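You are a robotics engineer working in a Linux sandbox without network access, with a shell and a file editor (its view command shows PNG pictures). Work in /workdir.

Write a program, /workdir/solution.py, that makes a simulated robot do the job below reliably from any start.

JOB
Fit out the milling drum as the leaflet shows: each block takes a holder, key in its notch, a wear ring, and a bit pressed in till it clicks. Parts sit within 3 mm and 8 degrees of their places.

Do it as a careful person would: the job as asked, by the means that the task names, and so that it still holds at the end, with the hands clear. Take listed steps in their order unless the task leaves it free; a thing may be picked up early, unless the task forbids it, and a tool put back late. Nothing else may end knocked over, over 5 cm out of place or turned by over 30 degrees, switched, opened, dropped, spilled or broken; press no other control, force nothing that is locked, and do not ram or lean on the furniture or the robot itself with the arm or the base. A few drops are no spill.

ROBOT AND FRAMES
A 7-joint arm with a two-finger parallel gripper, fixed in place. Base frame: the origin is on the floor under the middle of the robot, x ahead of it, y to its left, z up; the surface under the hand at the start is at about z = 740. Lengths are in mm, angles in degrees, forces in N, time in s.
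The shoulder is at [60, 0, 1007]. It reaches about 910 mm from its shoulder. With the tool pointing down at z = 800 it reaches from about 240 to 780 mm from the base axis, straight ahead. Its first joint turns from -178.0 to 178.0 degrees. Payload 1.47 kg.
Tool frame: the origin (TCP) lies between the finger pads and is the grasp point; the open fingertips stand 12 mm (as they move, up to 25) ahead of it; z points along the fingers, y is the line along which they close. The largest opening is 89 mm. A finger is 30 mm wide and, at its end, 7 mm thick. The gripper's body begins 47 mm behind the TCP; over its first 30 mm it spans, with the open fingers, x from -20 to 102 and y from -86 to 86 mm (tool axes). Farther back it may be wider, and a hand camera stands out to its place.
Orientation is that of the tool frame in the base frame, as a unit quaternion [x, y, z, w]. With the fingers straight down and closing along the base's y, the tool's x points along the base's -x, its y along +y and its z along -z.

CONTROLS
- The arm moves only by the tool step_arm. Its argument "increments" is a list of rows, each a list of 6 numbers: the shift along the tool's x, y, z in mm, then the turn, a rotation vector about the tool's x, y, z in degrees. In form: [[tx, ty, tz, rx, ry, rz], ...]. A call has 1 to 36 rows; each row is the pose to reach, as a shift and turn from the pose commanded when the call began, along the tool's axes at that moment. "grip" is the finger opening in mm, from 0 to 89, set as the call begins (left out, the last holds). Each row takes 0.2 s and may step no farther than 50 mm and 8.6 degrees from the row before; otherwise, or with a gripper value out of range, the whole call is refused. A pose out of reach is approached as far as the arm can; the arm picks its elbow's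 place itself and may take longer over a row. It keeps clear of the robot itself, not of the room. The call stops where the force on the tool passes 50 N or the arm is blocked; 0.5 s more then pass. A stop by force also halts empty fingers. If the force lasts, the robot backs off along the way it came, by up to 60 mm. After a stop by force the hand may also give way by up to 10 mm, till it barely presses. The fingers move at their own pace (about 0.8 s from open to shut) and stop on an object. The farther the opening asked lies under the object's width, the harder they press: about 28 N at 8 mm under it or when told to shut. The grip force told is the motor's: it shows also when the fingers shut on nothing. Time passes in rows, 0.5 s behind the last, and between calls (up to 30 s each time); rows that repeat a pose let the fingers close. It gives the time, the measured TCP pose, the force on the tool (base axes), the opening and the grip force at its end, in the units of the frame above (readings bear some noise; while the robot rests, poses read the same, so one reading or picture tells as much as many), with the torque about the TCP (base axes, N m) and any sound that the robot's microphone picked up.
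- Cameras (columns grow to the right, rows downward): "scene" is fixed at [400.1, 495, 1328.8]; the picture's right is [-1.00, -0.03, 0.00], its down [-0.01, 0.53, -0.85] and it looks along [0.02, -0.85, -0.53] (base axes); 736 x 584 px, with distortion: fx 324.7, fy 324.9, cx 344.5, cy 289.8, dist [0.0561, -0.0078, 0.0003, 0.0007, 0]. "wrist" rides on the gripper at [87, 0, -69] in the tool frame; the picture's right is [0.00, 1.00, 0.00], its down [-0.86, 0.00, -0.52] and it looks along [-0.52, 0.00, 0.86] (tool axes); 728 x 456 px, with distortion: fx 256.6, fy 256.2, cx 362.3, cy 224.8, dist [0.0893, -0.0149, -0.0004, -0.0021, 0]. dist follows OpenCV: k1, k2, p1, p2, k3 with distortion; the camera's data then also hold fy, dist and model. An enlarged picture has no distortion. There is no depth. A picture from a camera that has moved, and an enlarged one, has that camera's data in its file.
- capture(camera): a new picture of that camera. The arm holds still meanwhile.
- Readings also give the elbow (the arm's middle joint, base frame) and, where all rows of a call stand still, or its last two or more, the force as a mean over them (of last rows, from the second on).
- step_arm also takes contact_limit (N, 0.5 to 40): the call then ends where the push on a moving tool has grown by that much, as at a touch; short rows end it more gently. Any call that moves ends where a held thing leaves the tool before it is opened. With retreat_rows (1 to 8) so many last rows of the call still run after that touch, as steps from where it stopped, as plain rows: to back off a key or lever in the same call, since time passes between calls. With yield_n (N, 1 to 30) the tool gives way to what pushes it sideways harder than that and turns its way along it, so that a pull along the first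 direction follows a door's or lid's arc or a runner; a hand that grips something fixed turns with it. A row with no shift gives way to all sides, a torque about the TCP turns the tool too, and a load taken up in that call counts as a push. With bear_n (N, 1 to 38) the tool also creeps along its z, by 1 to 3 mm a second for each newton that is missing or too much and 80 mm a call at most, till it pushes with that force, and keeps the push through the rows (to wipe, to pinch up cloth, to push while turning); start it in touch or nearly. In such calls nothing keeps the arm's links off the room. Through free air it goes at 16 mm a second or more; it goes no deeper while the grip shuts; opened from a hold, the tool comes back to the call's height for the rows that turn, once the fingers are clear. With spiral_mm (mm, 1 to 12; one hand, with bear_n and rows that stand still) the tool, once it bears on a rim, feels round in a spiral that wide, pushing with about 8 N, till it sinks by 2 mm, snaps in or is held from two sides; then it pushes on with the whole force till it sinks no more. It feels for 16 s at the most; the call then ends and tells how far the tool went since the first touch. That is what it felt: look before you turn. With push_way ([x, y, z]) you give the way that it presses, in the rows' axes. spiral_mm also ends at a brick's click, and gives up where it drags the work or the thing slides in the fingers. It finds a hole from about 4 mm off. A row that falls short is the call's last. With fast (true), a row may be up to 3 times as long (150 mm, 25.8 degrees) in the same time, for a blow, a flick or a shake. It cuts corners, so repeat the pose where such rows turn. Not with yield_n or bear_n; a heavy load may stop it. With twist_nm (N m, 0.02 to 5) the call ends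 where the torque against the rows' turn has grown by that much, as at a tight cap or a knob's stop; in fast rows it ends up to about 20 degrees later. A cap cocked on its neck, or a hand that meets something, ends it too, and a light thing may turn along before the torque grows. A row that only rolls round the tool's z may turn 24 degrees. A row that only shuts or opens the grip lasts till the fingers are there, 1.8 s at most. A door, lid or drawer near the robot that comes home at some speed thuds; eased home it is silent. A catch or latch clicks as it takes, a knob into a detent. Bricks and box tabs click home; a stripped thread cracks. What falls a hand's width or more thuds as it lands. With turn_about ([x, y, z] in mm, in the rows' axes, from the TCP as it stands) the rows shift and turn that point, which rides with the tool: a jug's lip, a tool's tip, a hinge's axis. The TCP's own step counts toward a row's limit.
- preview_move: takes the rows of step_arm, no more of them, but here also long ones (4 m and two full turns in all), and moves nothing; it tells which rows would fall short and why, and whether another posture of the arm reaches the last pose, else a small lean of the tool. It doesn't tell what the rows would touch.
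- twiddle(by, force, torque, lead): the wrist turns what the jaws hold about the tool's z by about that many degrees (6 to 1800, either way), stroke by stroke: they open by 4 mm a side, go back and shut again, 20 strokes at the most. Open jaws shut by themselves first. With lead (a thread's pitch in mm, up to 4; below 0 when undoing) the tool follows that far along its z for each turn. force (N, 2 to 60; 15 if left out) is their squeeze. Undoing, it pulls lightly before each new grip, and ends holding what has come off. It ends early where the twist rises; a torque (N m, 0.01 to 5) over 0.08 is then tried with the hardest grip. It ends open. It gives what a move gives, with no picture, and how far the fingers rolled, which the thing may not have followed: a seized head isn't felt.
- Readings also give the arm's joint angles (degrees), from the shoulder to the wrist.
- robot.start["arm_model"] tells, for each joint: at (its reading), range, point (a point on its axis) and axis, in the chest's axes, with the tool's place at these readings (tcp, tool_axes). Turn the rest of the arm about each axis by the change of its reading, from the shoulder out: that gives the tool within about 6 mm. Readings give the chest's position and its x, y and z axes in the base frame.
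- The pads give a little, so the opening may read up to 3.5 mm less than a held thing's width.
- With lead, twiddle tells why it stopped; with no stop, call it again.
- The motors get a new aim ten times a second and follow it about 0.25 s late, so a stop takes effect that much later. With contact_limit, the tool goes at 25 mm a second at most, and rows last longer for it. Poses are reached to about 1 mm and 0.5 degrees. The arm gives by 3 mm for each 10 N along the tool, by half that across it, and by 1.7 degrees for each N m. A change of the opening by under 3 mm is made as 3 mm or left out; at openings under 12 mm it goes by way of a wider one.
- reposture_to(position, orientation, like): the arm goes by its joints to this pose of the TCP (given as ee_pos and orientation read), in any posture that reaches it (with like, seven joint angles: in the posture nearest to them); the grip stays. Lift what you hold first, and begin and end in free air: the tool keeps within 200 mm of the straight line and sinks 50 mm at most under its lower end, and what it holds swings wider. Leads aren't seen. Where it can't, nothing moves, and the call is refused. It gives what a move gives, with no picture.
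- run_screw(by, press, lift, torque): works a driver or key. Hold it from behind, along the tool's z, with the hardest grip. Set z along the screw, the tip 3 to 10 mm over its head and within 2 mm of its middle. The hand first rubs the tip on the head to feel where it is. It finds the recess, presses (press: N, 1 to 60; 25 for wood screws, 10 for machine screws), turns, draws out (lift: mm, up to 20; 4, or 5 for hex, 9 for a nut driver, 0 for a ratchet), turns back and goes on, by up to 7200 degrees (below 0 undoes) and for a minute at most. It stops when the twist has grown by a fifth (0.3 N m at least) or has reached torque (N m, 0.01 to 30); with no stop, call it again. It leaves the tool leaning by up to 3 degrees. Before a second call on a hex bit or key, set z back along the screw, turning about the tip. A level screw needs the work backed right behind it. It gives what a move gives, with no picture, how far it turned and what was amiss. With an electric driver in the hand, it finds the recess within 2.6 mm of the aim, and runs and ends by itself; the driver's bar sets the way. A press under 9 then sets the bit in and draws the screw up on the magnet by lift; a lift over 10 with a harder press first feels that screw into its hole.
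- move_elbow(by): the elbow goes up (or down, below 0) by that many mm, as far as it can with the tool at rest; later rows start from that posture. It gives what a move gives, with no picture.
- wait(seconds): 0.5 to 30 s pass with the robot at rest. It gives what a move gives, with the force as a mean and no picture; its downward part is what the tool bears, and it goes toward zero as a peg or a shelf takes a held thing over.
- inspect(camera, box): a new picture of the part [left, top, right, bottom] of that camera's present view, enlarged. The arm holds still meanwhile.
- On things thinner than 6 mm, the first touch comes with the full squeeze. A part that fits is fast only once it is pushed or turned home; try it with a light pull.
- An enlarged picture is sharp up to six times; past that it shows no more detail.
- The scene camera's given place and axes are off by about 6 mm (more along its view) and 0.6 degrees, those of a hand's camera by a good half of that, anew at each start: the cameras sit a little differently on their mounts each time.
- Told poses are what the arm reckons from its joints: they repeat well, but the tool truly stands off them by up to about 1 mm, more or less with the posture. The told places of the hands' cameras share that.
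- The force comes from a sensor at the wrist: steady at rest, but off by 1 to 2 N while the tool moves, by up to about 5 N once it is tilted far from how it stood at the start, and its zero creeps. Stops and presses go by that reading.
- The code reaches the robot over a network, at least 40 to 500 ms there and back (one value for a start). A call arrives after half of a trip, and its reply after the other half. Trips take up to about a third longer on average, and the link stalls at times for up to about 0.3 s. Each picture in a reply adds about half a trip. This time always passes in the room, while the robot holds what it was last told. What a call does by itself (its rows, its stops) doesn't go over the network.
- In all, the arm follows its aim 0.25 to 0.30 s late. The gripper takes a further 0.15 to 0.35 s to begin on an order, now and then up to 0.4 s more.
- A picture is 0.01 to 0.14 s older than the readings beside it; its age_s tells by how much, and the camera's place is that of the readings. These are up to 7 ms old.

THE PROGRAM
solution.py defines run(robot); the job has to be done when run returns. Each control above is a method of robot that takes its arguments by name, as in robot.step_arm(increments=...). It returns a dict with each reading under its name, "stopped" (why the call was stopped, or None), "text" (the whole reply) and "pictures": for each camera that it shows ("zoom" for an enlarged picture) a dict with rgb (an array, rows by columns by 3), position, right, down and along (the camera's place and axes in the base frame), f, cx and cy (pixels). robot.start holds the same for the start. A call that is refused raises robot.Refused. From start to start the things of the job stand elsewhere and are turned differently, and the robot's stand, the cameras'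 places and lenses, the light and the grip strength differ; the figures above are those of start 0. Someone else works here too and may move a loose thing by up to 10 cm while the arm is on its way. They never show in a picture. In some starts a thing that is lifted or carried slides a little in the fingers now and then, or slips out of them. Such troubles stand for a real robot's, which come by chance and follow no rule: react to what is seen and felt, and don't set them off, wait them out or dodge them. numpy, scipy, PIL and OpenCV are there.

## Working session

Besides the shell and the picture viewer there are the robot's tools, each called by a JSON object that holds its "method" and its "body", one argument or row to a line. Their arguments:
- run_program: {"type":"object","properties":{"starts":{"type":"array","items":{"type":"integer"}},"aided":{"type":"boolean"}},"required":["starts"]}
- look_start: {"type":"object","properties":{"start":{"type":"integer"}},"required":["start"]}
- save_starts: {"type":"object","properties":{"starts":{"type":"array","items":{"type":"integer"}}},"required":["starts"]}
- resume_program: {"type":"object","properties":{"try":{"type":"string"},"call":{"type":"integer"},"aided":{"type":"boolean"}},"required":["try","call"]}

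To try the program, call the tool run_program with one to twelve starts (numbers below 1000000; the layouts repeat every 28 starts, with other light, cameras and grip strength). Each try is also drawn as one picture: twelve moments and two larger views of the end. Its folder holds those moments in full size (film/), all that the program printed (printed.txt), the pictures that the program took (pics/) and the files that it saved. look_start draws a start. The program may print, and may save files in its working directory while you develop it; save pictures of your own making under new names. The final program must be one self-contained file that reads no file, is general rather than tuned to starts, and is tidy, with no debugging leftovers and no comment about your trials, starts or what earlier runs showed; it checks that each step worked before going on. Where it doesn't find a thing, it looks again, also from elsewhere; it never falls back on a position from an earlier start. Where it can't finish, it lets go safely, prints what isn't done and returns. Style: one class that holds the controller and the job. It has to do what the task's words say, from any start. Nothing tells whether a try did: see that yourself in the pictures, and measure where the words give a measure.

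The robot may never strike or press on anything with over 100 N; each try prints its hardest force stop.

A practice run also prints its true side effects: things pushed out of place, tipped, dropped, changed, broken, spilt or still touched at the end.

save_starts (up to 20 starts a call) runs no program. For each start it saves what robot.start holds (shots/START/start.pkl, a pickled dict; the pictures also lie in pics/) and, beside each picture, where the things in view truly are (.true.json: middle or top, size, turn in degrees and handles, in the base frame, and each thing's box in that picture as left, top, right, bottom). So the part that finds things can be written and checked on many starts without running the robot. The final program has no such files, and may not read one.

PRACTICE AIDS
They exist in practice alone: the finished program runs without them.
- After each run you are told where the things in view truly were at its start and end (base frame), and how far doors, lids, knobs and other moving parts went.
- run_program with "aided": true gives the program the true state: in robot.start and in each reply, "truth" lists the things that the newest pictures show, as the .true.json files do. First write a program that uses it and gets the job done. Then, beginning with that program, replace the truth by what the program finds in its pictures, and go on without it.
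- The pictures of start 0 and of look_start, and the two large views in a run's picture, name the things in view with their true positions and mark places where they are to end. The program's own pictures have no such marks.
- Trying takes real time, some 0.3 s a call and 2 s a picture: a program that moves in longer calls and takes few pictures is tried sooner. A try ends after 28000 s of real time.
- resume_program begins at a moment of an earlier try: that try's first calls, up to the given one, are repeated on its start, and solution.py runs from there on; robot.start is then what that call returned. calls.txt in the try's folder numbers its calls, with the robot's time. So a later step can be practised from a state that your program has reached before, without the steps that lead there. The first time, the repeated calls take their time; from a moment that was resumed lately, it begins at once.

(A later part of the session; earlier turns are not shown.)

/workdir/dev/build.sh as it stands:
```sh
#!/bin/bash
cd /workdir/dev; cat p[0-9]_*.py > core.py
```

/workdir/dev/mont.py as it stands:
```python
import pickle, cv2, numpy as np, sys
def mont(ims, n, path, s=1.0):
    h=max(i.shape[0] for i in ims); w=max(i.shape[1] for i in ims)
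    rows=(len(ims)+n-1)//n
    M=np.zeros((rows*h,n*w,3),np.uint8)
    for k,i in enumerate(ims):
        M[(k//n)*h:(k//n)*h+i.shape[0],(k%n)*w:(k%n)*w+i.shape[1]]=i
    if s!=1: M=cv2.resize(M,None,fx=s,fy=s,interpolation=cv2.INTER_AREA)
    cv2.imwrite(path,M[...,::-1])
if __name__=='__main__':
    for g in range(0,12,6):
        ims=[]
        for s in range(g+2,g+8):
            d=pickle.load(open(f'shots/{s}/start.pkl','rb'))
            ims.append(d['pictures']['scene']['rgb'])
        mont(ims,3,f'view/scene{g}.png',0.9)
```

```bash
cd /workdir/dev; cat p5_find.py
```

```text
    # ------------------------------------------------------------ finding the loose things

    @staticmethod
    def outline(kind, eye, keyed=False):
        """A thing's edges in its own frame, as far as it doesn't hide them from this place."""
        edges = [EDGES[kind]] + [KEY_EDGES] * keyed
        for piece in PROFILES.get(kind, ()):
            for (r0, z0), (r1, z1) in zip(piece, piece[1:]):
                side = (r0 + (r1 - r0) * (eye[2] - z0) / (z1 - z0)) / (np.hypot(*eye[:2]) + 1e-6)
                if z1 - z0 > 4 and abs(side) < 0.97 and kind != 'ring':
                    edges += [line(r0 * out + Z * z0, r1 * out + Z * z1, int((z1 - z0) / 4) + 1)
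                              for out in level(heading(eye) + np.degrees(np.arccos(side)) * np.array([1, -1]))]
        edges = np.vstack(edges)
        rays = edges[:, :3] - eye
        return edges[first_hit(eye, unit(rays), SHAPES[kind] + SHAPES['key'] * keyed, 0.25)
                     > np.linalg.norm(rays, axis=1)]

    def model(self, kind, near, *ignored, keyed=False):
        """The function that gives the visible edges of such a thing, if it lies about there."""
        others = [s for s in self.obstacles(*ignored)
                  if np.linalg.norm(s.middle - near) < s.radius + 200]

        def edges(T, view):
            found = moved(T, self.outline(kind, apply(inverse(T), view.camera[:3, 3]), keyed))
            return found[self.in_sight(view, found[:, :3], view.hand + others, 1.0)]
        return edges

    def add(self, kind, T):
        thing = SimpleNamespace(kind=kind, pose=T, keyed=False, examined=False, block=None)
        self.things.append(thing)
        return thing

    def forget(self, *things):
        self.things = [t for t in self.things if not any(t is other for other in things)]

    def loose(self, *kinds):
        return [t for t in self.things if t.kind in kinds and t.block is None]

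    def missing(self, kind):
        return len(BLOCKS) - sum(t.kind == kind for t in self.things)

    def grid(self, pitch, heights):
        """Points over the bench, as an array by height, x and y of the drum's frame."""
        z, x, y = np.meshgrid(heights, np.arange(BENCH_X[0] - 50, BENCH_X[1], pitch),
                              np.arange(*BENCH_Y, pitch), indexing='ij')
        return apply(self.drum, np.stack([x, y, z], -1)).astype(np.float32)

    def rays(self, view, step=4):
        """The directions of every so many pixels of an enlarged picture."""
        rows, columns = np.indices(view.rgb.shape[:2])[:, step // 2::step, step // 2::step] - 0.5
        lens = view.lens
        return unit(np.stack([columns - lens['cx'], rows - lens['cy'], 0 * rows + lens['f']], -1)
                    @ view.camera[:3, :3].T)

    def depth(self, view, solids):
        """For each pixel, the distance of the nearest of these solids, with their rims widened."""
        ways = self.rays(view)
        far = first_hit(view.camera[:3, 3], ways.reshape(-1, 3), solids).reshape(ways.shape[:2])
        far = ndimage.minimum_filter(np.minimum(far, 5000), 2).astype(np.float32)
        return cv2.resize(far, view.rgb.shape[1::-1], interpolation=cv2.INTER_NEAREST)

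    def on_bench(self, view):
        """Which pixels look at the bench top."""
        ways, eye = self.rays(view), view.camera[:3, 3]
        spots = eye + ways * ((self.bench - eye[2]) / np.minimum(ways[..., 2:], -1e-3))
        x, y, _ = np.moveaxis(apply(inverse(self.drum), spots), -1, 0)
        inside = (x > BENCH_X[0] + 4) & (x < BENCH_X[1]) & (y > BENCH_Y[0]) & (y < BENCH_Y[1])
        return cv2.resize(inside.astype(np.uint8), view.rgb.shape[1::-1],
                          interpolation=cv2.INTER_NEAREST) > 0

    def tones(self, view):
        """How much brighter and how much bluer than the bench's wood each pixel is (logarithms)."""
        tone = np.log(cv2.GaussianBlur(view.rgb.astype(np.float32), (0, 0), 1.0) + 6)
        bare = self.on_bench(view) & (self.depth(view, view.hand + self.obstacles()) > 4000)
        warm = bare & (tone[..., 0] - tone[..., 2] > 0.4)
        if warm.mean() > 0.1 or self.wood is None:
            self.wood = np.median(tone[warm if warm.any() else bare], axis=0)
        tone -= self.wood
        return tone[..., 1], tone[..., 2] - tone[..., 0]

    def edge_layer(self, views, height, pitch=2.0):
        """The pictures' edges laid onto a level plane and averaged, as doubled-angle vectors."""
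        plane = self.grid(pitch, [height])[0]
        total, count = np.zeros(plane.shape[:2], np.complex64), np.zeros(plane.shape[:2])
        for view in views:
            lab = self.sample(view, cv2.GaussianBlur(view.lab, (0, 0), 0.7), plane)
            slope = np.gradient(lab, axis=0) + 1j * np.gradient(lab, axis=1)
            doubled = (slope ** 2).sum(-1)
            doubled *= 1 / (np.abs(doubled) + 4)
            hidden = self.sample(view, self.depth(view, view.hand + self.obstacles()), plane)
            seen = np.isfinite(doubled) & (
                hidden > np.linalg.norm(plane - view.camera[:3, 3], axis=-1) - 5)
            total[seen] += doubled[seen]
            count += seen
        return plane, total / (count + 0.3)

    @staticmethod
    def match_edges(layer, edges, pitch=2.0):
        """How well these level edges match the layer, for each place of their origin."""
        half = int(np.abs(edges[:, :2]).max() / pitch) + 3
        kernel = np.zeros((2 * half + 1,) * 2, np.complex64)
        np.add.at(kernel, tuple((edges[:, :2] / pitch).round().astype(int).T + half),
                  -(edges[:, 3] + 1j * edges[:, 4]) ** 2 / len(edges))
        return sum(cv2.filter2D(part(layer).astype(np.float32), -1, part(kernel).copy(),
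                                borderType=cv2.BORDER_CONSTANT) for part in (np.real, np.imag))

    def nearest_views(self, views, spot, count=4):
        """The pictures that show this spot best."""
        def cost(view):
            at = self.pixels(view.camera, view.lens, spot[None])[0]
            outside = (at < 10).any() or (at > np.array(view.rgb.shape[1::-1]) - 10).any()
            hidden = not self.in_sight(view, spot[None] + 8 * Z, view.hand + placed(self.drum, DRUM))
            return np.linalg.norm(view.camera[:3, 3] - spot) + 1e4 * (outside or hidden)
        return [view for view in sorted(views, key=cost)[:count] if cost(view) < 1e4]

    def find_leaflet(self, views):
        plane = self.grid(5, [2])[0]
        layers = []
        for view in views:
            bright, blue = self.tones(view)
            layers.append(self.sample(view, soft(bright, 0.05, 0.1) * soft(blue, 0.3, 0.1), plane))
        white = (np.nansum(layers, 0) / np.maximum(np.isfinite(layers).sum(0), 1)).astype(np.float32)
        local = np.stack([*np.mgrid[-260:261:5, -260:261:5], np.zeros((105, 105))], -1)
        best = 0.15, None
        for yaw in range(-40, 41, 2):
            x, y, _ = np.moveaxis(apply(spin(Z, -yaw), local), -1, 0)
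            band = (np.abs(x) < 25) & (np.abs(y) < 250)
            template = band * np.where((x > 0) & (np.abs(y) < 210), 1, -1) / (band.sum() * 0.42)
            match = cv2.filter2D(white, -1, template.astype(np.float32), borderType=cv2.BORDER_CONSTANT)
            at = np.unravel_index(match.argmax(), match.shape)
            if match[at] > best[0]:
                best = match[at], frame(plane[at] - 2 * Z, Z, self.drum[:3, :3] @ level(yaw))
        if best[1] is not None:
            self.add('leaflet', self.fit(best[1], self.model('leaflet', best[1][:3, 3]), views,
                                         (10, 7, 4, 3), [0, 0, 1e3, 1e5, 1e5, 0]))

    def find_stand(self, kind, views):
        height = STANDS[kind][1]
        plane, layer = self.edge_layer(views, height)
        matches = np.array([self.match_edges(layer, moved(spin(Z, yaw), EDGES[kind]))
                            for yaw in range(0, 90, 2)])
        turn, *at = np.unravel_index(matches.argmax(), matches.shape)
        T = frame(plane[tuple(at)] - Z * height, Z, self.drum[:3, :3] @ level(2 * turn))
        model, views = self.model(kind, T[:3, 3]), self.nearest_views(views, plane[tuple(at)])
        T = self.fit(T, model, views, (4, 3, 2), [0, 0, 1, 1e4, 1e4, 0])
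        if self.agreement(T, model, views) > 0.4:
            self.add(kind, T)

    def find_rings(self, views, heights):
        rims = np.vstack([circle(r, 0, 3 * int(r)) for r, _ in RIMS['ring']])
        for height in heights:
            if not self.missing('ring'):
                break
            plane, layer = self.edge_layer(views, height)
            match = self.match_edges(layer, rims)
            peaks = np.argwhere((match == ndimage.maximum_filter(match, 11)) & (match > 0.14))
            for at in sorted(map(tuple, peaks), key=lambda at: -match[at])[:8]:
                if self.missing('ring'):
                    self.try_part('ring', [pose(plane[at] - 10 * Z)], views)

    def evidence(self, views, points):
        """For each point, how the pictures speak for a holder, a bit's head or steel there (to 1)."""
        pro, con = np.zeros((2, *points.shape[:-1], 3), np.float32)
        known = self.obstacles()
        for view in views:
            bright, blue = self.tones(view)
            far = self.depth(view, view.hand + known)
            grey, paint = soft(blue, 0.3, 0.1), soft(blue, 1.05, 0.15)
            dark = soft(bright, -0.85, -0.15)
            like = np.dstack([np.maximum(dark, grey * soft(bright, 0.1, -0.1)) * (1 - paint), paint,
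                              np.maximum(dark, grey) * (1 - paint)])
            plain = (far > 4000) & self.on_bench(view)
            telling = np.dstack([np.maximum(plain, 0.3 * dark),
                                 np.maximum(far > 4000, soft(bright, -0.1, 0.15)), plain])
            like, telling, far = (self.sample(view, image.astype(np.float32), points, 0.0)
                                  for image in (like, like * telling, far))
            seen = (far > np.linalg.norm(points - view.camera[:3, 3], axis=-1))[..., None]
            pro += seen * telling
            con += seen * (1 - like)
        return (pro - 1.5 * con) / (pro + con + 0.5)

    def find_bodies(self, views):
        """Finds holders and bits where the pictures agree on dark or on blue matter."""
        pitch = 5.0
        points = self.grid(pitch, np.arange(2, 175, pitch))
        score = self.evidence(views, points)
        to_cell = pose(-points[0, 0, 0] @ self.drum[:3, :3]) @ frame(0 * Z, Z, X)
        to_cell[:3, :3] = self.drum[:3, :3].T
        for kind, channel in (('bit', 1), ('holder', 0)):
            blob = ndimage.uniform_filter(score[..., channel], 6 if kind == 'holder' else 5)
            for _ in range(10):
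                at = np.unravel_index(blob.argmax(), blob.shape)
                if not self.missing(kind) or blob[at] < 0.05:
                    break
                thing = self.try_part(kind, self.guesses(kind, points[at], score, to_cell, pitch), views)
                blob[np.linalg.norm(points - points[at], axis=-1) < 24] = -1
                if thing:
                    taken = gap(points, placed(thing.pose, SHAPES[kind]))
                    blob[taken < 14] = -1
                    score[taken < 1] = -1

    def guesses(self, kind, spot, score, to_cell, pitch):
        """The poses about this spot in which such a part best fills the space that speaks for it."""
        if kind == 'holder':
            probes = [(barrel((18, 39), (18, 56), (18, 73))[::3], 0, 1.0),
                      (barrel((10, 4), (10, 18))[::4], 0, 0.6)]
            centre = 56
        else:
            probes = [(barrel((15, 47), (14, 62), (7, 78))[::3], 1, 1.0),
                      (barrel((6, 4), (6, 18), (6, 32))[::4], 2, 0.6)]
            centre = 59
        ways = np.vstack([np.sin(np.radians(tilt)) * level(np.linspace(0, 360, count, False))
                          + np.cos(np.radians(tilt)) * Z for tilt, count in (
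            (0, 1), (20, 8), (45, 14), (70, 20), (90, 24), (110, 20), (135, 14), (160, 8), (180, 1))])
        shifts = box(*[np.arange(-10, 11, 5)] * 2, np.arange(-20, 21, 5))
        found = []
        for way in ways:
            T = frame(spot - centre * way, way, (0.3, 0.7, 0.1))
            marks = -0.05 * np.maximum(0, self.bench - 3 - apply(T, SURFACE[kind])[:, 2].min()
                                       - shifts[:, 2])
            for probe, channel, weight in probes:
                cells = (apply(to_cell, apply(T, probe) + shifts[:, None]) / pitch).reshape(-1, 3)
                marks += weight * ndimage.map_coordinates(
                    score[..., channel], cells.T[[2, 0, 1]], order=1, mode='nearest'
                ).reshape(len(shifts), -1).mean(1)
            found.append((marks.max(), pose(shifts[marks.argmax()]) @ T))
        starts = []
        for _, T in sorted(found, key=lambda entry: -entry[0]):
            if len(starts) < 7 and all(angle(T[:3, 2], S[:3, 2]) > 22 for S in starts):
                starts.append(T)
        upright = [T for _, T in (found[0], found[-1])]
        return starts + upright

    def second_thoughts(self, kind, T, model, views):
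        """The best fit of a part in about this place, be it shifted, reversed or standing."""
        if kind == 'ring':
            starts = [T @ pose(Z * z, way * tilt) for z in (-5, 0, 5)
                      for way, tilt in [(Z, 0)] + list(product(level(np.arange(0, 360, 60)), [18]))]
        else:
            spot = apply(T, Z * MIDDLE[kind])
            starts = [frame(spot + shift - MIDDLE[kind] * way, way, (0.3, 0.7, 0.1))
                      for way in (T[:3, 2], -T[:3, 2], Z, -Z)
                      for shift in 8 * np.vstack([0 * Z, np.eye(3), -np.eye(3)])]
        return self.best_fit(starts, model, views, (6, 4, 4, 3, 2, 2), [0, 0, 0, 0, 0, 1])

    def try_part(self, kind, starts, views):
        """Fits such a part from these poses, and keeps it if the pictures bear it out."""
        spot = apply(starts[0], Z * MIDDLE[kind])
        views = self.nearest_views(views, spot)
        if len(views) < 2:
            return None
        model = self.model(kind, spot)
        if kind == 'ring':
            T, mark = self.best_fit(starts, model, views, (3, 2.5, 2), [0, 0, 0.2, 1, 1, 1])
        else:
            T, mark = self.best_fit(starts, model, views, (8, 6, 5, 4, 3, 2, 2), [0, 0, 0, 0, 0, 1])
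        if 0.25 < mark < GOOD:
            T, mark = self.second_thoughts(kind, T, model, views)
        inside = apply(T, SURFACE[kind] * (0.6, 0.6, 1))
        clash = np.minimum(gap(inside, self.obstacles()), inside[:, 2] - self.bench).min()
        self.note('try', kind, mark, clash)
        return self.add(kind, T) if mark > SURE and clash > -5 else None

    def find_key(self, thing, views, rolls=np.arange(0, 360, 3)):
        """Turns a holder's frame to where its key shows; returns by how much that place leads."""
        poses = thing.pose @ spin(Z, rolls)
        others = self.obstacles(thing)
        marks = np.zeros(len(rolls))
        for view in views:
            edges, owner = [], []
            for k, T in enumerate(poses):
                eye = apply(inverse(T), view.camera[:3, 3])
                rays = KEY_EDGES[:, :3] - eye
                shown = first_hit(eye, unit(rays), SHAPES['holder'] + SHAPES['key'],
                                  0.25) > np.linalg.norm(rays, axis=1)
                edges.append(moved(T, KEY_EDGES[shown]))
                owner += [k] * shown.sum()
            edges = np.vstack(edges)
            shown = self.in_sight(view, edges[:, :3], view.hand + others, 1.0)
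            if shown.any():
                e = self.seek(view, edges[shown], 1.6)
                np.add.at(marks, np.array(owner)[shown][e.inside],
                          e.clear * np.exp(-0.5 * (e.shift / 0.8) ** 2) - 0.3)
        best = marks.argmax()
        thing.pose = poses[best]
        return marks[best] - marks[np.abs(wrap(rolls - rolls[best])) > 35].max(initial=0)

    def note(self, *a):
        pass

    def find_things(self, views):
        """Adds those things to the known ones that are missing and that the pictures show."""
        if not self.loose('leaflet'):
            self.find_leaflet(views)
        for kind in STANDS:
            if not self.loose(kind):
                self.find_stand(kind, views)
        if self.missing('holder') or self.missing('bit'):
            self.find_bodies(views)
        self.find_rings(views, (10, 20, 46, 50))
```

```bash
cd /workdir/dev; cat p6_plan.py dbg.py off.py
```

```text
    # ------------------------------------------------------------ planning

    def seat(self, kind, block):
        return self.drum @ BLOCKS[block] @ pose(Z * SEAT[kind])

    def rate(self, tools, widths, ways, solids, depth=55.0):
        """What it costs to bring the opened hand to each of these poses from `depth` mm along its
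        way; infinite where the arm can't get there or the hand has no room."""
        shape = tools.shape[:-2]
        ways = np.broadcast_to(ways, shape + (3,)).reshape(-1, 3)
        widths = np.broadcast_to(widths, shape).ravel().round()
        tools = tools.reshape(-1, 4, 4)
        corners = np.vstack([c for c, _ in hand_pieces(widths.max())])
        live = np.flatnonzero((tools[:, 2, 2] < -0.2)
                              & (apply(tools, corners)[..., 2].min(1) > self.bench - 3))
        costs = np.full(len(tools), np.inf)
        if len(live):
            joints, strain = self.postures(tools[live])
            costs[live] = strain + self.postures(pose(depth * ways[live]) @ tools[live], joints)[1]
            elbow, wrist = np.moveaxis(self.forward(joints)[1][:, [3, 5], None], 1, 0)
            forearm = wrist + np.linspace(0, 1, 8)[:, None] * (elbow - wrist)
            costs[live[gap(forearm, solids, 70).min(1) < 65]] = np.inf
        for width in np.unique(widths):
            points = self.hand_points(width + 8)
            margin = np.where(points[:, 2] < -35, 6.0, 0.0)
            for back in (0, 0.2 * depth, 0.55 * depth, depth):
                live = np.flatnonzero(np.isfinite(costs) & (widths == width))
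                if len(live):
                    world = apply(pose(back * ways[live]) @ tools[live], points)
                    room = (gap(world, solids, 16) - margin).min(1)
                    above = (world[..., 2] - self.bench - margin).min(1)
                    costs[live] += np.where((room < 0.5) | (above < 0.9), np.inf,
                                            0.8 / (1 + np.maximum(room, 0) / 2) ** 1.5)
        return costs.reshape(shape)

    def covered(self, thing, ignored=()):
        """Whether another loose part lies on this one."""
        others = [s for t in self.loose(*PARTS) if not any(t is o for o in (thing, *ignored))
                  for s in placed(t.pose, SHAPES[t.kind])]
        body = apply(thing.pose, np.vstack([SURFACE[thing.kind], EDGES[thing.kind][:, :3]]))
        return gap(body + np.multiply.outer([8, 16, 28], Z)[:, None], others).min() < -3

    def picks(self, thing, at=None, ignored=()):
        """The grips on a part, with what it costs to take it by each where it lies."""
        T = thing.pose if at is None else at
        poses, widths, costs = grips(thing.kind, heading(T[2, :3]) if abs(T[2, 2]) < 0.9 else 0)
        if at is None and self.covered(thing, ignored):
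            return poses, widths, costs + np.inf
        tools = T @ poses
        for failed in self.misgrips:
            alike = ((np.linalg.norm(tools[..., :3, 3] - failed[:3, 3], axis=-1) < 15)
                     & (angle(tools[..., :3, 2], failed[:3, 2]) < 20)
                     & (np.abs(tools[..., :3, 1] @ failed[:3, 1]) > 0.93))
            costs = costs + 3 * alike
        costs = costs + self.rate(tools, widths, -tools[..., :3, 2], self.obstacles(thing, *ignored))
        return poses, widths, costs + 1.5 * np.abs(tools[..., 2, 1])

    def fittings(self, thing, block, poses, widths):
        """For each of these grips, the cheapest pose of the part in its seat, and its cost."""
        seat = self.seat(thing.kind, block)
        seats = seat @ spin(Z, [0] if thing.kind == 'holder' else np.arange(0, 360, 15))
        tools = pose(seat[:3, 2] * LET_GO[thing.kind]) @ seats @ poses[:, None]
        costs = self.rate(tools, widths[:, None], seat[:3, 2], self.obstacles(thing))
        return seats[costs.argmin(1)], costs.min(1)

    def direct_plan(self, thing, block, picks):
        """The cheapest way to take a part and fit it with one grip."""
        poses, widths, costs = picks
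        if thing.kind == 'holder':
            chosen = np.isfinite(costs)
        else:
            chosen = np.isfinite(costs) & (np.arange(costs.shape[1]) == costs.argmin(1)[:, None])
        if not chosen.any():
            return NO_PLAN
        seats, more = self.fittings(thing, block, poses[chosen], widths[chosen])
        best = np.argmin(costs[chosen] + more)
        return SimpleNamespace(cost=(costs[chosen] + more)[best], grip=poses[chosen][best],
                               width=widths[chosen][best], goal=seats[best], thing=thing, act='fit')

    def free_spots(self, thing, count=5):
        """Open places on the bench within easy reach, with a cost for each."""
        spots = self.grid(20, [0])[0].reshape(-1, 3).astype(float)
        edge = apply(inverse(self.drum), spots)[:, 0] - BENCH_X[0]
        room = np.min([gap(spots + Z * z, self.obstacles(thing), 120) for z in (5, 35)], 0)
        distance = np.linalg.norm((spots - self.shoulder)[:, :2], axis=1)
        costs = ((120 - room) / 25 + np.maximum(0, 150 - edge) / 40 + np.abs(distance - 450) / 120
                 + np.linalg.norm(spots - thing.pose[:3, 3], axis=1) / 400)
        costs[(edge < 70) | (room < 45)] = np.inf
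        found = []
        while len(found) < count and np.isfinite(costs.min()):
            found.append((spots[costs.argmin()], costs.min()))
            costs[np.linalg.norm(spots - found[-1][0], axis=1) < 90] = np.inf
        return found

    def rests(self, thing, spot, grip):
        """The poses in which a part held by this grip can be put down there, with their costs."""
        bearings = heading(spot - self.shoulder) + np.arange(0, 360, 30)
        found = []
        if thing.kind != 'bit':
            found += [(pose(spot, Z * bearing), 0.0) for bearing in bearings]
        if thing.kind != 'ring':
            up = -grip[:3, 2] * (1, 1, 0)
            for bearing in bearings[3:10]:
                T = frame(spot, level(bearing), Z) @ spin(Z, -heading(up)) @ pose(-Z * MIDDLE[thing.kind])
                lowest = apply(T, np.vstack([SURFACE[thing.kind]] + [KEY] * thing.keyed))[:, 2].min()
                found.append((pose(Z * (self.bench - lowest)) @ T, 3.0 * (thing.kind == 'holder')
                              + angle(level(bearing), self.shoulder - spot) / 90))
        return found

    def regrip_plan(self, thing, block, picks):
        """The cheapest way to put a part down in the open, so that it can be fitted from there."""
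        poses, widths, costs = picks
        rolls = costs.argmin(1)
        styles = [k for k in np.argsort(costs.min(1))[:14] if np.isfinite(costs[k].min())]
        options = [SimpleNamespace(cost=costs[k, rolls[k]] + spot_cost + rest_cost, goal=T, thing=thing, act='shift',
                                   grip=poses[k, rolls[k]], width=widths[k, rolls[k]])
                   for spot, spot_cost in self.free_spots(thing) for k in styles
                   for T, rest_cost in self.rests(thing, spot, poses[k, rolls[k]])]
        if options:
            tools = np.array([o.goal @ o.grip for o in options])
            more = self.rate(tools, np.array([o.width for o in options]), -tools[:, :3, 2],
                             self.obstacles(thing))
            for option, cost in zip(options, more):
                option.cost += cost
        best = []
        for option in sorted(options, key=lambda o: o.cost):
            if len(best) < 4 and np.isfinite(option.cost) and all(
                    np.abs(o.goal - option.goal)[:3, 2:].max() > 0.1 for o in best):
                best.append(option)
        for option in best if block is not None else ():
            option.cost += min(15, self.direct_plan(thing, block, self.picks(thing, option.goal)).cost)
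        return min(best, key=lambda o: o.cost, default=NO_PLAN)

    def put_down_plan(self):
        """The cheapest way to be rid of the held part, as it now sits in the fingers."""
        thing = self.held
        thing.pose = self.tool @ thing.in_hand
        grip = inverse(thing.in_hand)[None, None]
        return self.regrip_plan(thing, None, (grip, np.full((1, 1), self.opening), np.zeros((1, 1))))

    def clearing_plan(self, thing):
        """A plan that takes a loose part away from one that it keeps the fingers from."""
        def distance(other):
            return gap(apply(thing.pose, SURFACE[thing.kind]), placed(other.pose, SHAPES[other.kind]), 90).min()

        near = sorted((t for t in self.loose(*PARTS) if t is not thing and distance(t) < 80), key=distance)
        if near and (self.covered(thing) or np.isfinite(self.picks(thing, ignored=near)[2]).any()):
            for other in near:
                plan = self.regrip_plan(other, None, self.picks(other))
                if np.isfinite(plan.cost):
                    return plan
        return NO_PLAN

    def choose(self, kind, block):
        """The next thing to do so that this block gets a part of this kind."""
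        parts = sorted(self.loose(kind), key=lambda t: (
            not t.examined, np.linalg.norm(t.pose[:3, 3] - self.seat(kind, block)[:3, 3])))
        picks, plans = [], []
        for thing in parts:
            picks.append(self.picks(thing))
            plans.append(self.direct_plan(thing, block, picks[-1]))
            if plans[-1].cost < 2.5 + thing.examined:
                return plans[-1]
        best = min(plans, key=lambda plan: plan.cost - plan.thing.examined if plan.thing else np.inf)
        if best.cost > 7:
            plans = [self.regrip_plan(thing, block, p) for thing, p in zip(parts, picks)]
            best = min([best] + plans, key=lambda plan: plan.cost + 2 * (plan.act == 'shift'))
        for planner, thing in product((self.clearing_plan, self.drag_plan), parts):
            if best.cost == np.inf:
                best = planner(thing)
        if best.cost == np.inf:
            raise Lost(f'found no way to take a {kind}', parts[0])
        return best

    def drag_plan(self, thing):
        """A plan that draws a ring or a lying part out of a tight spot under the shut fingers."""
        T, kind = thing.pose, thing.kind
        if self.covered(thing) or (abs(T[2, 2]) < 0.9) == (kind == 'ring'):
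            return NO_PLAN
        solids = self.obstacles(thing)
        top = apply(T, Z * MIDDLE[kind] * (0.92 if kind == 'bit' else 1)) + Z * CROWN[kind]
        out = unit((top - self.shoulder) * (1, 1, 0))
        tools = np.array([frame(top, np.tan(np.radians(lean)) * out - Z, level(bearing))
                          for lean in (-20, 0, 15, 30) for bearing in range(0, 360, 30)])
        tools = tools @ pose(-Z * fingertip(0))
        base = self.rate(pose(Z * 6) @ tools, 0, Z, solids) + angle(tools[:, :3, 2], -Z) / 15
        bearings = np.arange(0, 360, 20) if kind == 'ring' else heading(T[:3, 2]) + np.array(
            [0, 180, 25, -25, 155, -155])
        body = apply(T, np.vstack([SURFACE[kind], EDGES[kind][:, :3]]))
        options = []
        for way, length in product(level(bearings), (35, 60)):
            room = gap(body + np.linspace(0, length, 8)[:, None, None] * way, solids, 40).min(1)
            inside = apply(inverse(self.drum), top + way * length)[0] > BENCH_X[0] + 45
            if inside and room.min() > min(room[0], 0) - 1:
                options.append((length / 60 - room[-1] / 8, way * length))
        best = NO_PLAN
        for cost, shift in sorted(options, key=lambda option: option[0])[:5]:
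            costs = base + self.rate(pose(shift + Z * 6) @ tools, 0, Z, solids)
            cost += costs.min() + min(12, self.picks(thing, pose(shift) @ T)[2].min())
            if cost < best.cost:
                best = SimpleNamespace(cost=cost, thing=thing, act='drag', shift=shift,
                                       grip=inverse(T) @ tools[costs.argmin()])
        return best
import sys, pickle, time, os, copy
sys.path.insert(0,'/workdir/dev')
from core import *
np.set_printoptions(suppress=True,precision=2,linewidth=170)
class Count:
    def __init__(s,r,n=0): s.r=r; s.start=r.start; s.Refused=r.Refused; s.n=n
    def __getattr__(s,k):
        f=getattr(s.r,k)
        def g(**a):
            s.n+=1; return f(**a)
        return g
def fmt(x):
    if isinstance(x,np.ndarray) and x.shape==(4,4): return f'{x[:3,3].round(1)}{turn_of(x).round(1)}'
    if isinstance(x,(float,np.floating)): return f'{x:.2f}'
    if isinstance(x,SimpleNamespace):
        d=-x.grip[2,:3]; t=x.thing
        return f"{x.act} {t.kind} at {t.pose[:3,3].round()} tilt {angle(t.pose[:3,2],Z):.0f} cost {x.cost:.1f} pitch {np.degrees(np.arctan2(d[0],d[2])):.0f} "+(f"w{x.width:.0f} goal {x.goal[:3,3].round()} {x.goal[2,2]:.1f}" if x.act!='drag' else f"{x.shift.round()}")
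    return str(x)[:60]
class Rec(DrumFitter):
    nview=0; quiet=('try',)
    def __init__(s,robot,state=None):
        if state is None: super().__init__(Count(robot))
        else:
            s.__dict__.update(pickle.load(open(state,'rb'))); s.robot=Count(robot,s.calls); s.read(robot.start)
    def checkpoint(s,tag=''):
        s.calls=s.robot.n; d={k:v for k,v in s.__dict__.items() if k not in('robot','reply')}
        pickle.dump(d,open(f'state{s.calls:03d}.pkl','wb')); s.log(f'== state {s.calls} {tag} t={s.reply["t"]:.0f}')
    def note(s,*a):
        s.log(f'[{s.robot.n} v{s.nview}]',*map(fmt,a))
    def log(s,*a):
        with open('log.txt','a') as f: print(*a,file=f)
    def recover(s,t):
        s.log(f'[{s.robot.n} v{s.nview}] !!!',t); super().recover(t)
    def read(s,r):
        if r.get('heard') and hasattr(s,'drum'): s.log(f'[{s.robot.n}] heard',r['heard'])
        if r.get('stopped') and 'as much as was asked' not in r['stopped']: s.log(f'[{s.robot.n}] STOP',r['stopped'][:110])
        return super().read(r)
    def show(s,v,P):
        im=getattr(v,'drawn',None)
        if im is None: im=v.drawn=v.rgb.copy()
        for u in s.pixels(v.camera,v.lens,P[:,:3]):
            if abs(u).max()<2000: cv2.circle(im,(int(u[0]*16),int(u[1]*16)),16,(255,0,255),-1,cv2.LINE_AA,4)
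        cv2.imwrite(f'show{v.n:03d}.png',im[...,::-1])
    def view(s,picture,on_hand=True):
        v=super().view(picture,on_hand)
        s.nview+=1; v.n=s.nview
        ok,buf=cv2.imencode('.png',picture['rgb'])
        pickle.dump(dict(pic={k:x for k,x in picture.items() if k!='rgb'},png=buf,tool=s.tool,opening=s.opening,mount=s.mount,drum=s.drum,on_hand=on_hand,
            things=[SimpleNamespace(**{k:x for k,x in vars(t).items() if k!='views'}) for t in s.things],held=[t is s.held for t in s.things]),open(f'v{s.nview:03d}.pkl','wb'))
        return v
import pickle, json, sys, time, glob
sys.path.insert(0,'/workdir/dev')
from core import *
from mont import mont
np.set_printoptions(suppress=True,precision=2,linewidth=170)
class Fake:
    class Refused(Exception): pass
    def __init__(s,n): s.start=pickle.load(open(f'/workdir/shots/{n%28}/start.pkl','rb'))
def truth(n):
    T={}
    for c in ['scene','wrist']:
        for t in json.load(open(f'/workdir/shots/{n%28}/pics/000_{c}.true.json'))['things']:
            T[(t['name'],tuple(t['centre']))]=t
    return list(T.values())
def dots(J,v,P,im=None,col=(255,0,255),r=10):
    im=v.rgb.copy() if im is None else im
    for u in J.pixels(v.camera,v.lens,P[:,:3]):
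        if abs(u).max()<2000: cv2.circle(im,(int(u[0]*16),int(u[1]*16)),r,col,-1,cv2.LINE_AA,4)
    return im
def loadview(J,path):
    d=pickle.load(open(path,'rb')); pic=dict(d['pic'],rgb=cv2.imdecode(d['png'],1))
    J.tool=d['tool']; J.opening=d['opening']; v=J.view(pic,d['on_hand']); v.d=d; return v
def survey(n):
    D=[d for d in sorted(glob.glob(f'/workdir/runs/01[0-3]_start{n}')) if len(glob.glob(d+'/v*.pkl'))>8][-1]
    F=sorted(glob.glob(D+'/v*.pkl')); J=DrumFitter(Fake(n)); d=pickle.load(open(F[-1],'rb')); J.mount=d['mount']; J.drum=d['drum']; J.bench=J.drum[2,3]
    vs=[loadview(J,f) for f in F[1:]]
    J.raw=[v for v in vs if 'dist' in v.lens]; vs=[v for v in vs if 'dist' not in v.lens]
    J.calib=vs[:-5]; J.row=vs[-5:]; return J
def mosaic(J,views,s=1.0,z=10,xr=(480,-260),yr=(640,-640)):
    B,A=np.meshgrid(np.arange(*yr,-s),np.arange(*xr,-s)); P=apply(J.drum,np.stack([A,B,0*A+z],-1).reshape(-1,3)).reshape(*A.shape,3)
    out=np.zeros(A.shape+(3,)); best=np.full(A.shape,1e9)
    for v in views:
        c=J.sample(v,v.rgb.astype('f4'),P); d=np.linalg.norm(P-v.camera[:3,3],axis=-1)+(500 if 'dist' in v.lens else 0)
        m=np.isfinite(c[...,0])&(d<best); out[m]=c[m]; best[m]=d[m]
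    return out.astype('u1')
def record(n):
    D=[d for d in sorted(glob.glob(f'/workdir/runs/*_start{n}')) if glob.glob(d+'/rec.pkl')][-1]
    rec=pickle.load(open(D+'/rec.pkl','rb')); J=DrumFitter(Fake(n)); f=lambda k:f'{D}/v{k:03d}.pkl'
    d=pickle.load(open(f(rec['row'][-1]),'rb')); J.mount=d['mount']; J.drum=d['drum']; J.bench=J.drum[2,3]
    J.calib=[loadview(J,f(k)) for k in rec['calib']]; J.row=[loadview(J,f(k)) for k in rec['row']]
    J.close=[(T,[loadview(J,f(k)) for k in ks]) for T,ks in rec['close']]; J.raw=[]
    return J
def scene(n):
    import os
    J=record(n); f=f'/workdir/dev/cache/{n}.pkl'
    if os.path.exists(f): J.things=pickle.load(open(f,'rb'))
    else:
        J.find_things(J.row+J.calib[1:]); os.makedirs('/workdir/dev/cache',exist_ok=True); pickle.dump(J.things,open(f,'wb'))
    return J
```

```bash
cd /workdir/dev; cat p7_hand.py p8_job.py
```

```text
    # ------------------------------------------------------------ looking at one part

    @staticmethod
    def middle(thing):
        return apply(thing.pose, Z * MIDDLE[thing.kind])

    def refit(self, thing, views, reaches=(4, 3, 2, 1.5, 1), stiffness=0.0):
        """Refines a part's pose in these pictures; returns how well they bear it out."""
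        model = self.model(thing.kind, self.middle(thing), thing, keyed=thing.keyed)
        T = self.fit(thing.pose, model, views, reaches, stiffness + np.r_[np.zeros(5), not thing.keyed])
        mark = self.agreement(T, model, views)
        self.note('refit', thing.kind, mark, inverse(thing.pose) @ T)
        if mark > SURE:
            thing.pose = T
        return mark

    def examine(self, thing):
        """Looks closely at a loose part for its exact pose, and for a holder's key."""
        views = self.close_look(self.middle(thing), 3 if thing.kind == 'holder' else 2)
        thing.keyed = False
        if self.refit(thing, views) < GOOD:
            model = self.model(thing.kind, self.middle(thing), thing)
            T, mark = self.second_thoughts(thing.kind, thing.pose, model, views)
            self.note('second thoughts', mark, inverse(thing.pose) @ T)
            if mark < SURE:
                raise Lost(f"the {thing.kind} isn't where it was", thing)
            thing.pose = T
        if thing.kind == 'holder':
            for _ in range(3):
                self.find_key(thing, views)
                guess = thing.pose[:3, 0]
                views += self.close_look(self.middle(thing), 1, facing=guess + 0.5 * Z)
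                if self.refit(thing, views[-1:], (1,), 1e3) < SURE - 0.1:
                    raise Lost("the holder isn't where it was", thing)
                lead = self.find_key(thing, views)
                self.note('key', lead, angle(guess, thing.pose[:3, 0]))
                if lead > 5 and angle(guess, thing.pose[:3, 0]) < 45:
                    break
            else:
                raise Lost("couldn't make out the holder's key", thing)
            thing.keyed = True
            self.refit(thing, views, (2, 1.5, 1, 1))
        thing.examined = True

    def look_in_hand(self, view):
        """Measures how the part sits in the fingers; returns how far it has slid or turned."""
        thing = self.held
        T = self.tool @ thing.in_hand
        start = frame(apply(T, Z * MIDDLE[thing.kind]), T[:3, 2], np.cross(self.tool[:3, 1], T[:3, 2]))
        inner = inverse(start) @ T
        whole = self.model(thing.kind, start[:3, 3], thing, keyed=thing.keyed)

        def model(F, view):
            return whole(F @ inner, view)

        reaches, stiffness = (3, 2, 1.5, 1, 0.7, 0.7), [0.1, 0.3, 0.1, 3, 0.05, 0.3]
        F, mark = self.best_fit(start @ pose(np.outer((0, -5, 5), Z)), model, [view], reaches, stiffness)
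        if mark < GOOD + 0.05:
            starts = [start @ pose((x, 0, z), Y * pitch) for x, z, pitch in product(
                (-7, 0, 7), (-18, -12, -6, 0, 6), (-30, -20, -10, 0, 10, 20, 30))]
            F, mark = max((F, mark), self.best_fit(starts, model, [view], (4,) + reaches, stiffness),
                          key=lambda found: found[1])
        slide = inverse(start) @ F
        self.note('in hand', mark, slide)
        self.show(view, model(F, view))
        if mark < SURE:
            raise Trouble(f"couldn't make out the {thing.kind} in the fingers")
        thing.in_hand = inverse(self.tool) @ F @ inner
        return max(np.linalg.norm(slide[:3, 3]), np.linalg.norm(turn_of(slide)))

    def look_at_seat(self, view, block):
        """The shift by which the place for the held part lies off its reckoned place."""
        held, face = self.held, self.drum @ BLOCKS[block]
        hiding = placed(self.tool @ held.in_hand, SHAPES[held.kind] + SHAPES['key'] * held.keyed) + [
            s for t in self.things if t.block not in (None, block) for s in placed(t.pose, SHAPES[t.kind])]
        below = [(self.model(t.kind, face[:3, 3], t), inverse(face) @ t.pose)
                 for t in self.things if t.block == block]

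        def model(F, view):
            edges = np.vstack([whole(F @ inner, view) for whole, inner in below]
                              or [self.drum_edges(F @ inverse(BLOCKS[block]), view)])
            edges = edges[np.linalg.norm(edges[:, :3] - F[:3, 3], axis=1) < 70]
            return edges[self.in_sight(view, edges[:, :3], hiding, -0.5)]

        F = self.fit(face, model, [view], (3, 2, 1.5, 1, 0.7), [0.5, 0.5, 3, 300, 300, 300])
        mark = self.agreement(F, model, [view])
        self.note('seat', mark, inverse(face) @ F)
        self.show(view, model(F, view))
        return F @ inverse(face) if mark > SURE else np.eye(4)

    def show(self, *a):
        pass

    # ------------------------------------------------------------ taking and putting down

    def spare_opening(self, tool, width, solids):
        """The widest opening round a part of this width that the things beside it allow."""
        path = tool @ pose(np.outer([0, -12, -30], Z))
        for opening in (width + 24, width + 18, width + 13):
            points = self.hand_points(opening)
            if min(gap(apply(path, points), solids).min() - 3,
                   apply(tool, points)[:, 2].min() - self.bench - 1) > 0:
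                return opening
        return width + 8

    def approach(self, plan, way):
        """Takes the hand to 55 mm short of the plan's grip, and returns that grip's present pose."""
        thing = plan.thing
        goal = thing.pose @ plan.grip
        self.travel(pose(55 * way) @ goal, then=goal)
        view = self.photograph(apply(thing.pose, SURFACE[thing.kind] * (1.6, 1.6, 1)))
        if self.refit(thing, [view], (3, 2, 1.5, 1), np.r_[2, 2, 2, 3, 3, 3]) < SURE:
            self.misgrips.append(goal)
            raise Lost(f"the {thing.kind} isn't where it was", thing)
        return thing.pose @ plan.grip

    def take(self, plan):
        """Grips a part and lifts it a little."""
        thing = plan.thing
        goal = thing.pose @ plan.grip
        opening = self.spare_opening(goal, plan.width, self.obstacles(thing))
        self.set_grip(opening)
        goal = self.approach(plan, -goal[:3, 2])
        self.follow([goal @ pose(-40 * Z), goal], 5, contact_limit=4)
        self.note('down', inverse(goal) @ self.tool, self.reply['stopped'])
        arrived = self.offset(goal) < 2.5
        if arrived:
            self.set_grip(0)
            self.note('grip', self.opening, plan.width, self.reply['force'])
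        if not arrived or not -5.5 < self.opening - plan.width < 3:
            self.misgrips.append(goal)
            self.set_grip(opening)
            self.follow([goal @ pose(-55 * Z)], 8)
            raise Lost(f"the fingers didn't get hold of the {thing.kind}", thing)
        thing.in_hand = inverse(self.tool) @ thing.pose
        thing.in_hand[1, 3] += (inverse(plan.grip) - thing.in_hand)[1] @ (0, 0, MIDDLE[thing.kind], 1)
        thing.examined, self.held = False, thing
        self.follow([pose(Z * 30) @ self.tool], 6)
        self.note('lift', self.opening, self.reply['force'], self.reply['stopped'])

    def let_go(self, way):
        """Opens the fingers and draws the hand back."""
        thing, self.held = self.held, None
        thing.pose = self.tool @ thing.in_hand
        self.set_grip(self.spare_opening(self.tool, self.opening + 2, self.obstacles(thing)))
        self.follow([pose(way * 55) @ self.tool], 10)

    def view_of_held(self, *more):
        thing = self.held
        return self.photograph(np.vstack([apply(self.tool @ thing.in_hand, (
            SURFACE[thing.kind] * (1.3, 1.3, 1.15) - 8 * Z)), *more]))

    def lower(self, goal):
        """Lowers the held part till it rests on something, and leaves it there."""
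        self.follow([goal], 2, contact_limit=3)
        self.note('lowered', inverse(goal) @ self.tool, self.reply['stopped'])
        self.let_go(-self.tool[:3, 2])

    def put_down(self, plan):
        """Puts the held part down on the bench."""
        thing = self.held
        self.travel(pose(Z * 30) @ plan.goal @ inverse(thing.in_hand), then=plan.goal @ plan.grip)
        self.look_in_hand(self.view_of_held())
        goal = plan.goal @ inverse(thing.in_hand)
        self.follow([pose(Z * 12) @ goal], 10)
        self.lower(pose(Z * -4) @ goal)

    def drag(self, plan):
        """Draws a part over the bench under the shut fingers."""
        self.set_grip(0)
        goal = self.approach(plan, Z)
        self.follow([pose(Z * 20) @ goal], 10)
        self.follow([pose(Z * -3) @ goal], 2, contact_limit=3)
        self.note('touch', inverse(goal) @ self.tool, self.reply['stopped'])
        start = self.tool
        self.follow([pose(plan.shift) @ start], 3, bear_n=7, push_way=(-start[2, :3]).tolist())
        self.note('dragged', inverse(start) @ self.tool, self.reply['force'], self.reply['stopped'])
        plan.thing.pose = pose((self.tool - start)[:3, 3] * (1, 1, 0)) @ plan.thing.pose
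        plan.thing.examined = False
        self.follow([pose(Z * 8) @ self.tool, pose(Z * 55) @ self.tool], 8)

    # ------------------------------------------------------------ fitting

    def held_at(self, seat, height, roll=0.0):
        """The tool pose that has the held part this far out of its seat."""
        return seat @ pose(Z * height, Z * roll) @ inverse(self.held.in_hand)

    def short_of(self, seat):
        """How far the held part still stands out of its seat."""
        return (inverse(seat) @ self.tool @ self.held.in_hand)[2, 3]

    def line_up(self, seat, block):
        """Brings the held part just before its seat; returns the seat as measured there."""
        thing, hover = self.held, TRAVEL[self.held.kind] + 14
        for _ in range(3):
            self.travel(self.held_at(seat, hover), then=self.held_at(seat, LET_GO[thing.kind]))
            view = self.view_of_held(apply(seat, barrel((32, TRAVEL[thing.kind]))))
            if self.look_in_hand(view) < 3.5:
                return self.look_at_seat(view, block) @ seat
            seats, costs = self.fittings(thing, block, inverse(thing.in_hand)[None],
                                         np.array([self.opening]))
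            if costs[0] == np.inf:
                break
            seat = seats[0]
        raise Trouble(f'the {thing.kind} slid too far in the fingers')

    def slide_in(self, seat):
        """Slides the held part into its seat by feel; returns whether it got there."""
        kind = self.held.kind
        entry, end = TRAVEL[kind], LET_GO[kind] - (1 if kind == 'bit' else 3)
        home = LET_GO[kind] + (5 if kind == 'bit' else 1.5)
        self.follow([self.held_at(seat, entry + 4)], 5)
        self.follow([self.held_at(seat, end)], 1.5, contact_limit=8)
        self.note('in', inverse(seat) @ self.tool @ self.held.in_hand, self.reply['force'])
        if self.short_of(seat) > entry - 3.5 and self.reply['stopped']:
            way = -seat[:3, 2] @ self.tool[:3, :3]
            self.read(self.robot.step_arm(increments=[[0.0] * 6], bear_n=8, spiral_mm=4,
                                          push_way=way.tolist()))
            self.note('spiral', inverse(seat) @ self.tool @ self.held.in_hand, self.reply['text'][:140])
            seat = pose(apply(seat, (inverse(seat) @ self.tool @ self.held.in_hand)[:3, 3] * (1, 1, 0))
                        - seat[:3, 3]) @ seat
        if home < self.short_of(seat) < entry - 3.5:
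            self.follow([self.held_at(seat, end)], 1.5, contact_limit=12, yield_n=2)
            self.note('on', inverse(seat) @ self.tool @ self.held.in_hand, self.reply['force'])
        if kind == 'holder' and 8 < self.short_of(seat) < 16:
            rest = self.short_of(seat)
            for roll in np.outer(np.arange(3, 19, 3), (1, -1)).ravel():
                self.follow([self.held_at(seat, rest + 2, roll)], 2)
                self.follow([self.held_at(seat, end, roll)], 1.5, contact_limit=6)
                self.note('key', roll, self.short_of(seat))
                if self.short_of(seat) < rest - 3:
                    self.follow([self.held_at(seat, end, roll)], 1.5, contact_limit=10, yield_n=2)
                    break
        return self.short_of(seat) < home

    def fit_held(self, plan, block):
        """Puts the held part into its seat and lets go of it."""
        thing = self.held
        for _ in range(3):
            seat = self.line_up(plan.goal, block)
            try:
                if self.slide_in(seat):
                    break
                self.follow([pose(seat[:3, 2] * (TRAVEL[thing.kind] + 14 - self.short_of(seat)))
                             @ self.tool], 5)
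            except Lost:
                self.set_grip(50)
                self.follow([pose(seat[:3, 2] * 55) @ self.tool], 10)
                raise
        else:
            raise Trouble(f"the {thing.kind} wouldn't go into its seat")
        self.let_go(seat[:3, 2])
        thing.block, thing.home = block, thing.kind != 'bit'
        view = self.photograph(apply(thing.pose, SURFACE[thing.kind] * (1.5, 1.5, 1)))
        if self.refit(thing, [view], (3, 2, 1.5, 1), np.r_[1, 1, 2, 1, 1, 1]) < SURE:
            self.check_fitted([thing], self.close_look(self.middle(thing), 2))
        elif thing.home:
            thing.pose = plan.goal

    def press(self, thing):
        """Pushes a bit home with the shut fingertips, till it clicks."""
        seat = self.seat('bit', thing.block)
        leans = np.array([0, -12, 12, -24, 24])[:, None]
        tools = (seat @ pose(Z * 97) @ spin(Z, np.arange(0, 360, 30)) @ spin(Y, 180 + leans)
                 @ pose(-Z * fingertip(0)))
        costs = self.rate(tools, 0, seat[:3, 2], self.obstacles(thing), 45) + np.abs(leans) / 8
        goal = tools.reshape(-1, 4, 4)[costs.argmin()]
        self.travel(pose(seat[:3, 2] * 45) @ goal, then=goal)
        self.set_grip(0)
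        self.sounds.clear()
        for limit in ({'contact_limit': 22}, {'contact_limit': 38}, {}):
            self.follow([pose(seat[:3, 2] * -15) @ goal], 1.8, **limit)
            short = (self.tool - goal)[:3, 3] @ seat[:3, 2]
            self.note('press', short, self.sounds, self.reply['force'])
            clicked = any(word in ' '.join(self.sounds) for word in ('snap', 'click'))
            if clicked or short < -4:
                break
        self.follow([pose(seat[:3, 2] * 45) @ goal], 10)
        thing.home = clicked or abs(short) < 2
        if thing.home:
            thing.pose = seat
        else:
            self.check_fitted([thing], self.close_look(self.middle(thing), 2))

    # ------------------------------------------------------------ the job

    def fitted(self, kind, block):
        return next((t for t in self.things if t.kind == kind and t.block == block), None)

    def done(self, kind, block):
        thing = self.fitted(kind, block)
        return thing is not None and thing.home

    def check_fitted(self, things, views):
        """Makes sure that these parts sit in their seats; one that doesn't counts as loose again."""
        for thing in things:
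            seat = self.seat(thing.kind, thing.block)
            model = self.model(thing.kind, self.middle(thing), thing)
            T = self.fit(thing.pose, model, views, (3, 2, 1.5, 1), [0.5, 0.5, 0.5, 1, 1, 1])
            mark = self.agreement(T, model, views)
            if mark < SURE:
                T, mark = self.second_thoughts(thing.kind, thing.pose, model, views)
            x, y, z = apply(inverse(seat) @ T, Z * MIDDLE[thing.kind]) - Z * MIDDLE[thing.kind]
            self.note('check', thing.kind, thing.block, mark, np.round([x, y, z], 1), angle(T[:3, 2], seat[:3, 2]))
            if mark < SURE - 0.1:
                thing.block = None
                raise Lost(f"the {thing.kind} isn't in its seat", thing)
            in_line = np.hypot(x, y) < 3.5 and angle(T[:3, 2], seat[:3, 2]) < 6
            if in_line and z < 3:
                continue
            thing.pose, thing.home = T, False
            if not (thing.kind == 'bit' and in_line):
                thing.block = None
            raise Trouble(f"the {thing.kind} doesn't sit right")

    def check_stage(self, kind):
        """Looks over the fitted parts of one kind, two blocks at a time."""
        for pair in ((3, 2), (1, 0)):
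            things = [self.fitted(kind, block) for block in pair if self.done(kind, block)]
            if things:
                spot = np.mean([self.middle(thing) for thing in things], axis=0)
                self.check_fitted(things, self.close_look(spot, 2, 95))

    def look_round(self, near=None):
        """Looks for the parts that are missing: first about this spot, then all over the bench."""
        if near is not None:
            self.find_things(self.survey(near))
        if near is None or any(self.missing(kind) for kind in PARTS):
            views = self.survey()
            self.forget(*self.loose(*SHAPES))
            self.find_things(views)
        self.note('found', [self.missing(kind) for kind in PARTS])

    def advance(self, kind, block):
        """Takes the next step towards this block's part of this kind."""
        if self.fitted(kind, block):
            return self.press(self.fitted(kind, block))
        if not self.loose(kind):
            self.look_round()
            raise Trouble(f'had to look for a {kind}')
        plan = self.choose(kind, block)
        if not plan.thing.examined:
            return self.examine(plan.thing)
        self.note('plan', plan)
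        if plan.act == 'drag':
            return self.drag(plan)
        self.take(plan)
        return self.fit_held(plan, block) if plan.act == 'fit' else self.put_down(plan)

    def free_hand(self):
        """Puts down whatever the fingers hold: in the open if it can, or else where it is."""
        thing = self.held
        plan = self.put_down_plan()
        if plan.cost < np.inf:
            goal = plan.goal @ plan.grip
            try:
                self.travel(pose(Z * 45) @ goal, then=goal)
            except Lost:
                raise
            except Trouble as trouble:
                print(f'Putting the {thing.kind} down right here: {trouble}.')
        self.lower(pose(Z * (self.bench - 10 - self.tool[2, 3])) @ self.tool)

    def recover(self, trouble):
        """Gets back to an empty hand and to known places for all things."""
        for _ in range(3):
            print(f'Setback: {trouble}.')
            try:
                if isinstance(trouble, Lost):
                    spot = self.middle(trouble.thing)
                    self.forget(trouble.thing)
                    self.look_round(spot)
                elif self.held is not None:
                    self.free_hand()
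                return
            except Trouble as further:
                trouble = further

    def do_stage(self, kind):
        """Gives a part of this kind to each block that has the parts before it."""
        before = PARTS[:PARTS.index(kind)]
        setbacks = np.zeros(len(BLOCKS))
        for _ in range(70):
            blocks = [block for block in range(len(BLOCKS)) if not self.done(kind, block)
                      and all(self.done(k, block) for k in before) and setbacks[block] < 6]
            try:
                if not blocks:
                    return self.check_stage(kind)
                block = min(blocks, key=lambda b: setbacks[b] // 3)
                self.checkpoint(f'{kind} {block}')
                self.advance(kind, block)
            except Trouble as trouble:
                setbacks[blocks and block] += 1
                self.recover(trouble)

    def checkpoint(self, *a):
        pass

    def work(self):
        if self.drum is None:
            views = self.find_drum()
            self.find_things(self.survey() + views[1:])
            self.note('found', [self.missing(kind) for kind in PARTS])
        for kind in PARTS:
            self.do_stage(kind)
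        undone = [f'the {kind} of block {block + 1}' for kind in PARTS
                  for block in range(len(BLOCKS)) if not self.done(kind, block)]
        print('Not done: ' + ', '.join(undone) + '.' if undone else 'The drum is fitted out.')
```

```bash
cd /workdir/dev; ./build.sh; python3 -c "import core"; ls /workdir/runs | tail -5
```

```text
015_start11
016_start0
017_start0
018_start0
019_start0
```

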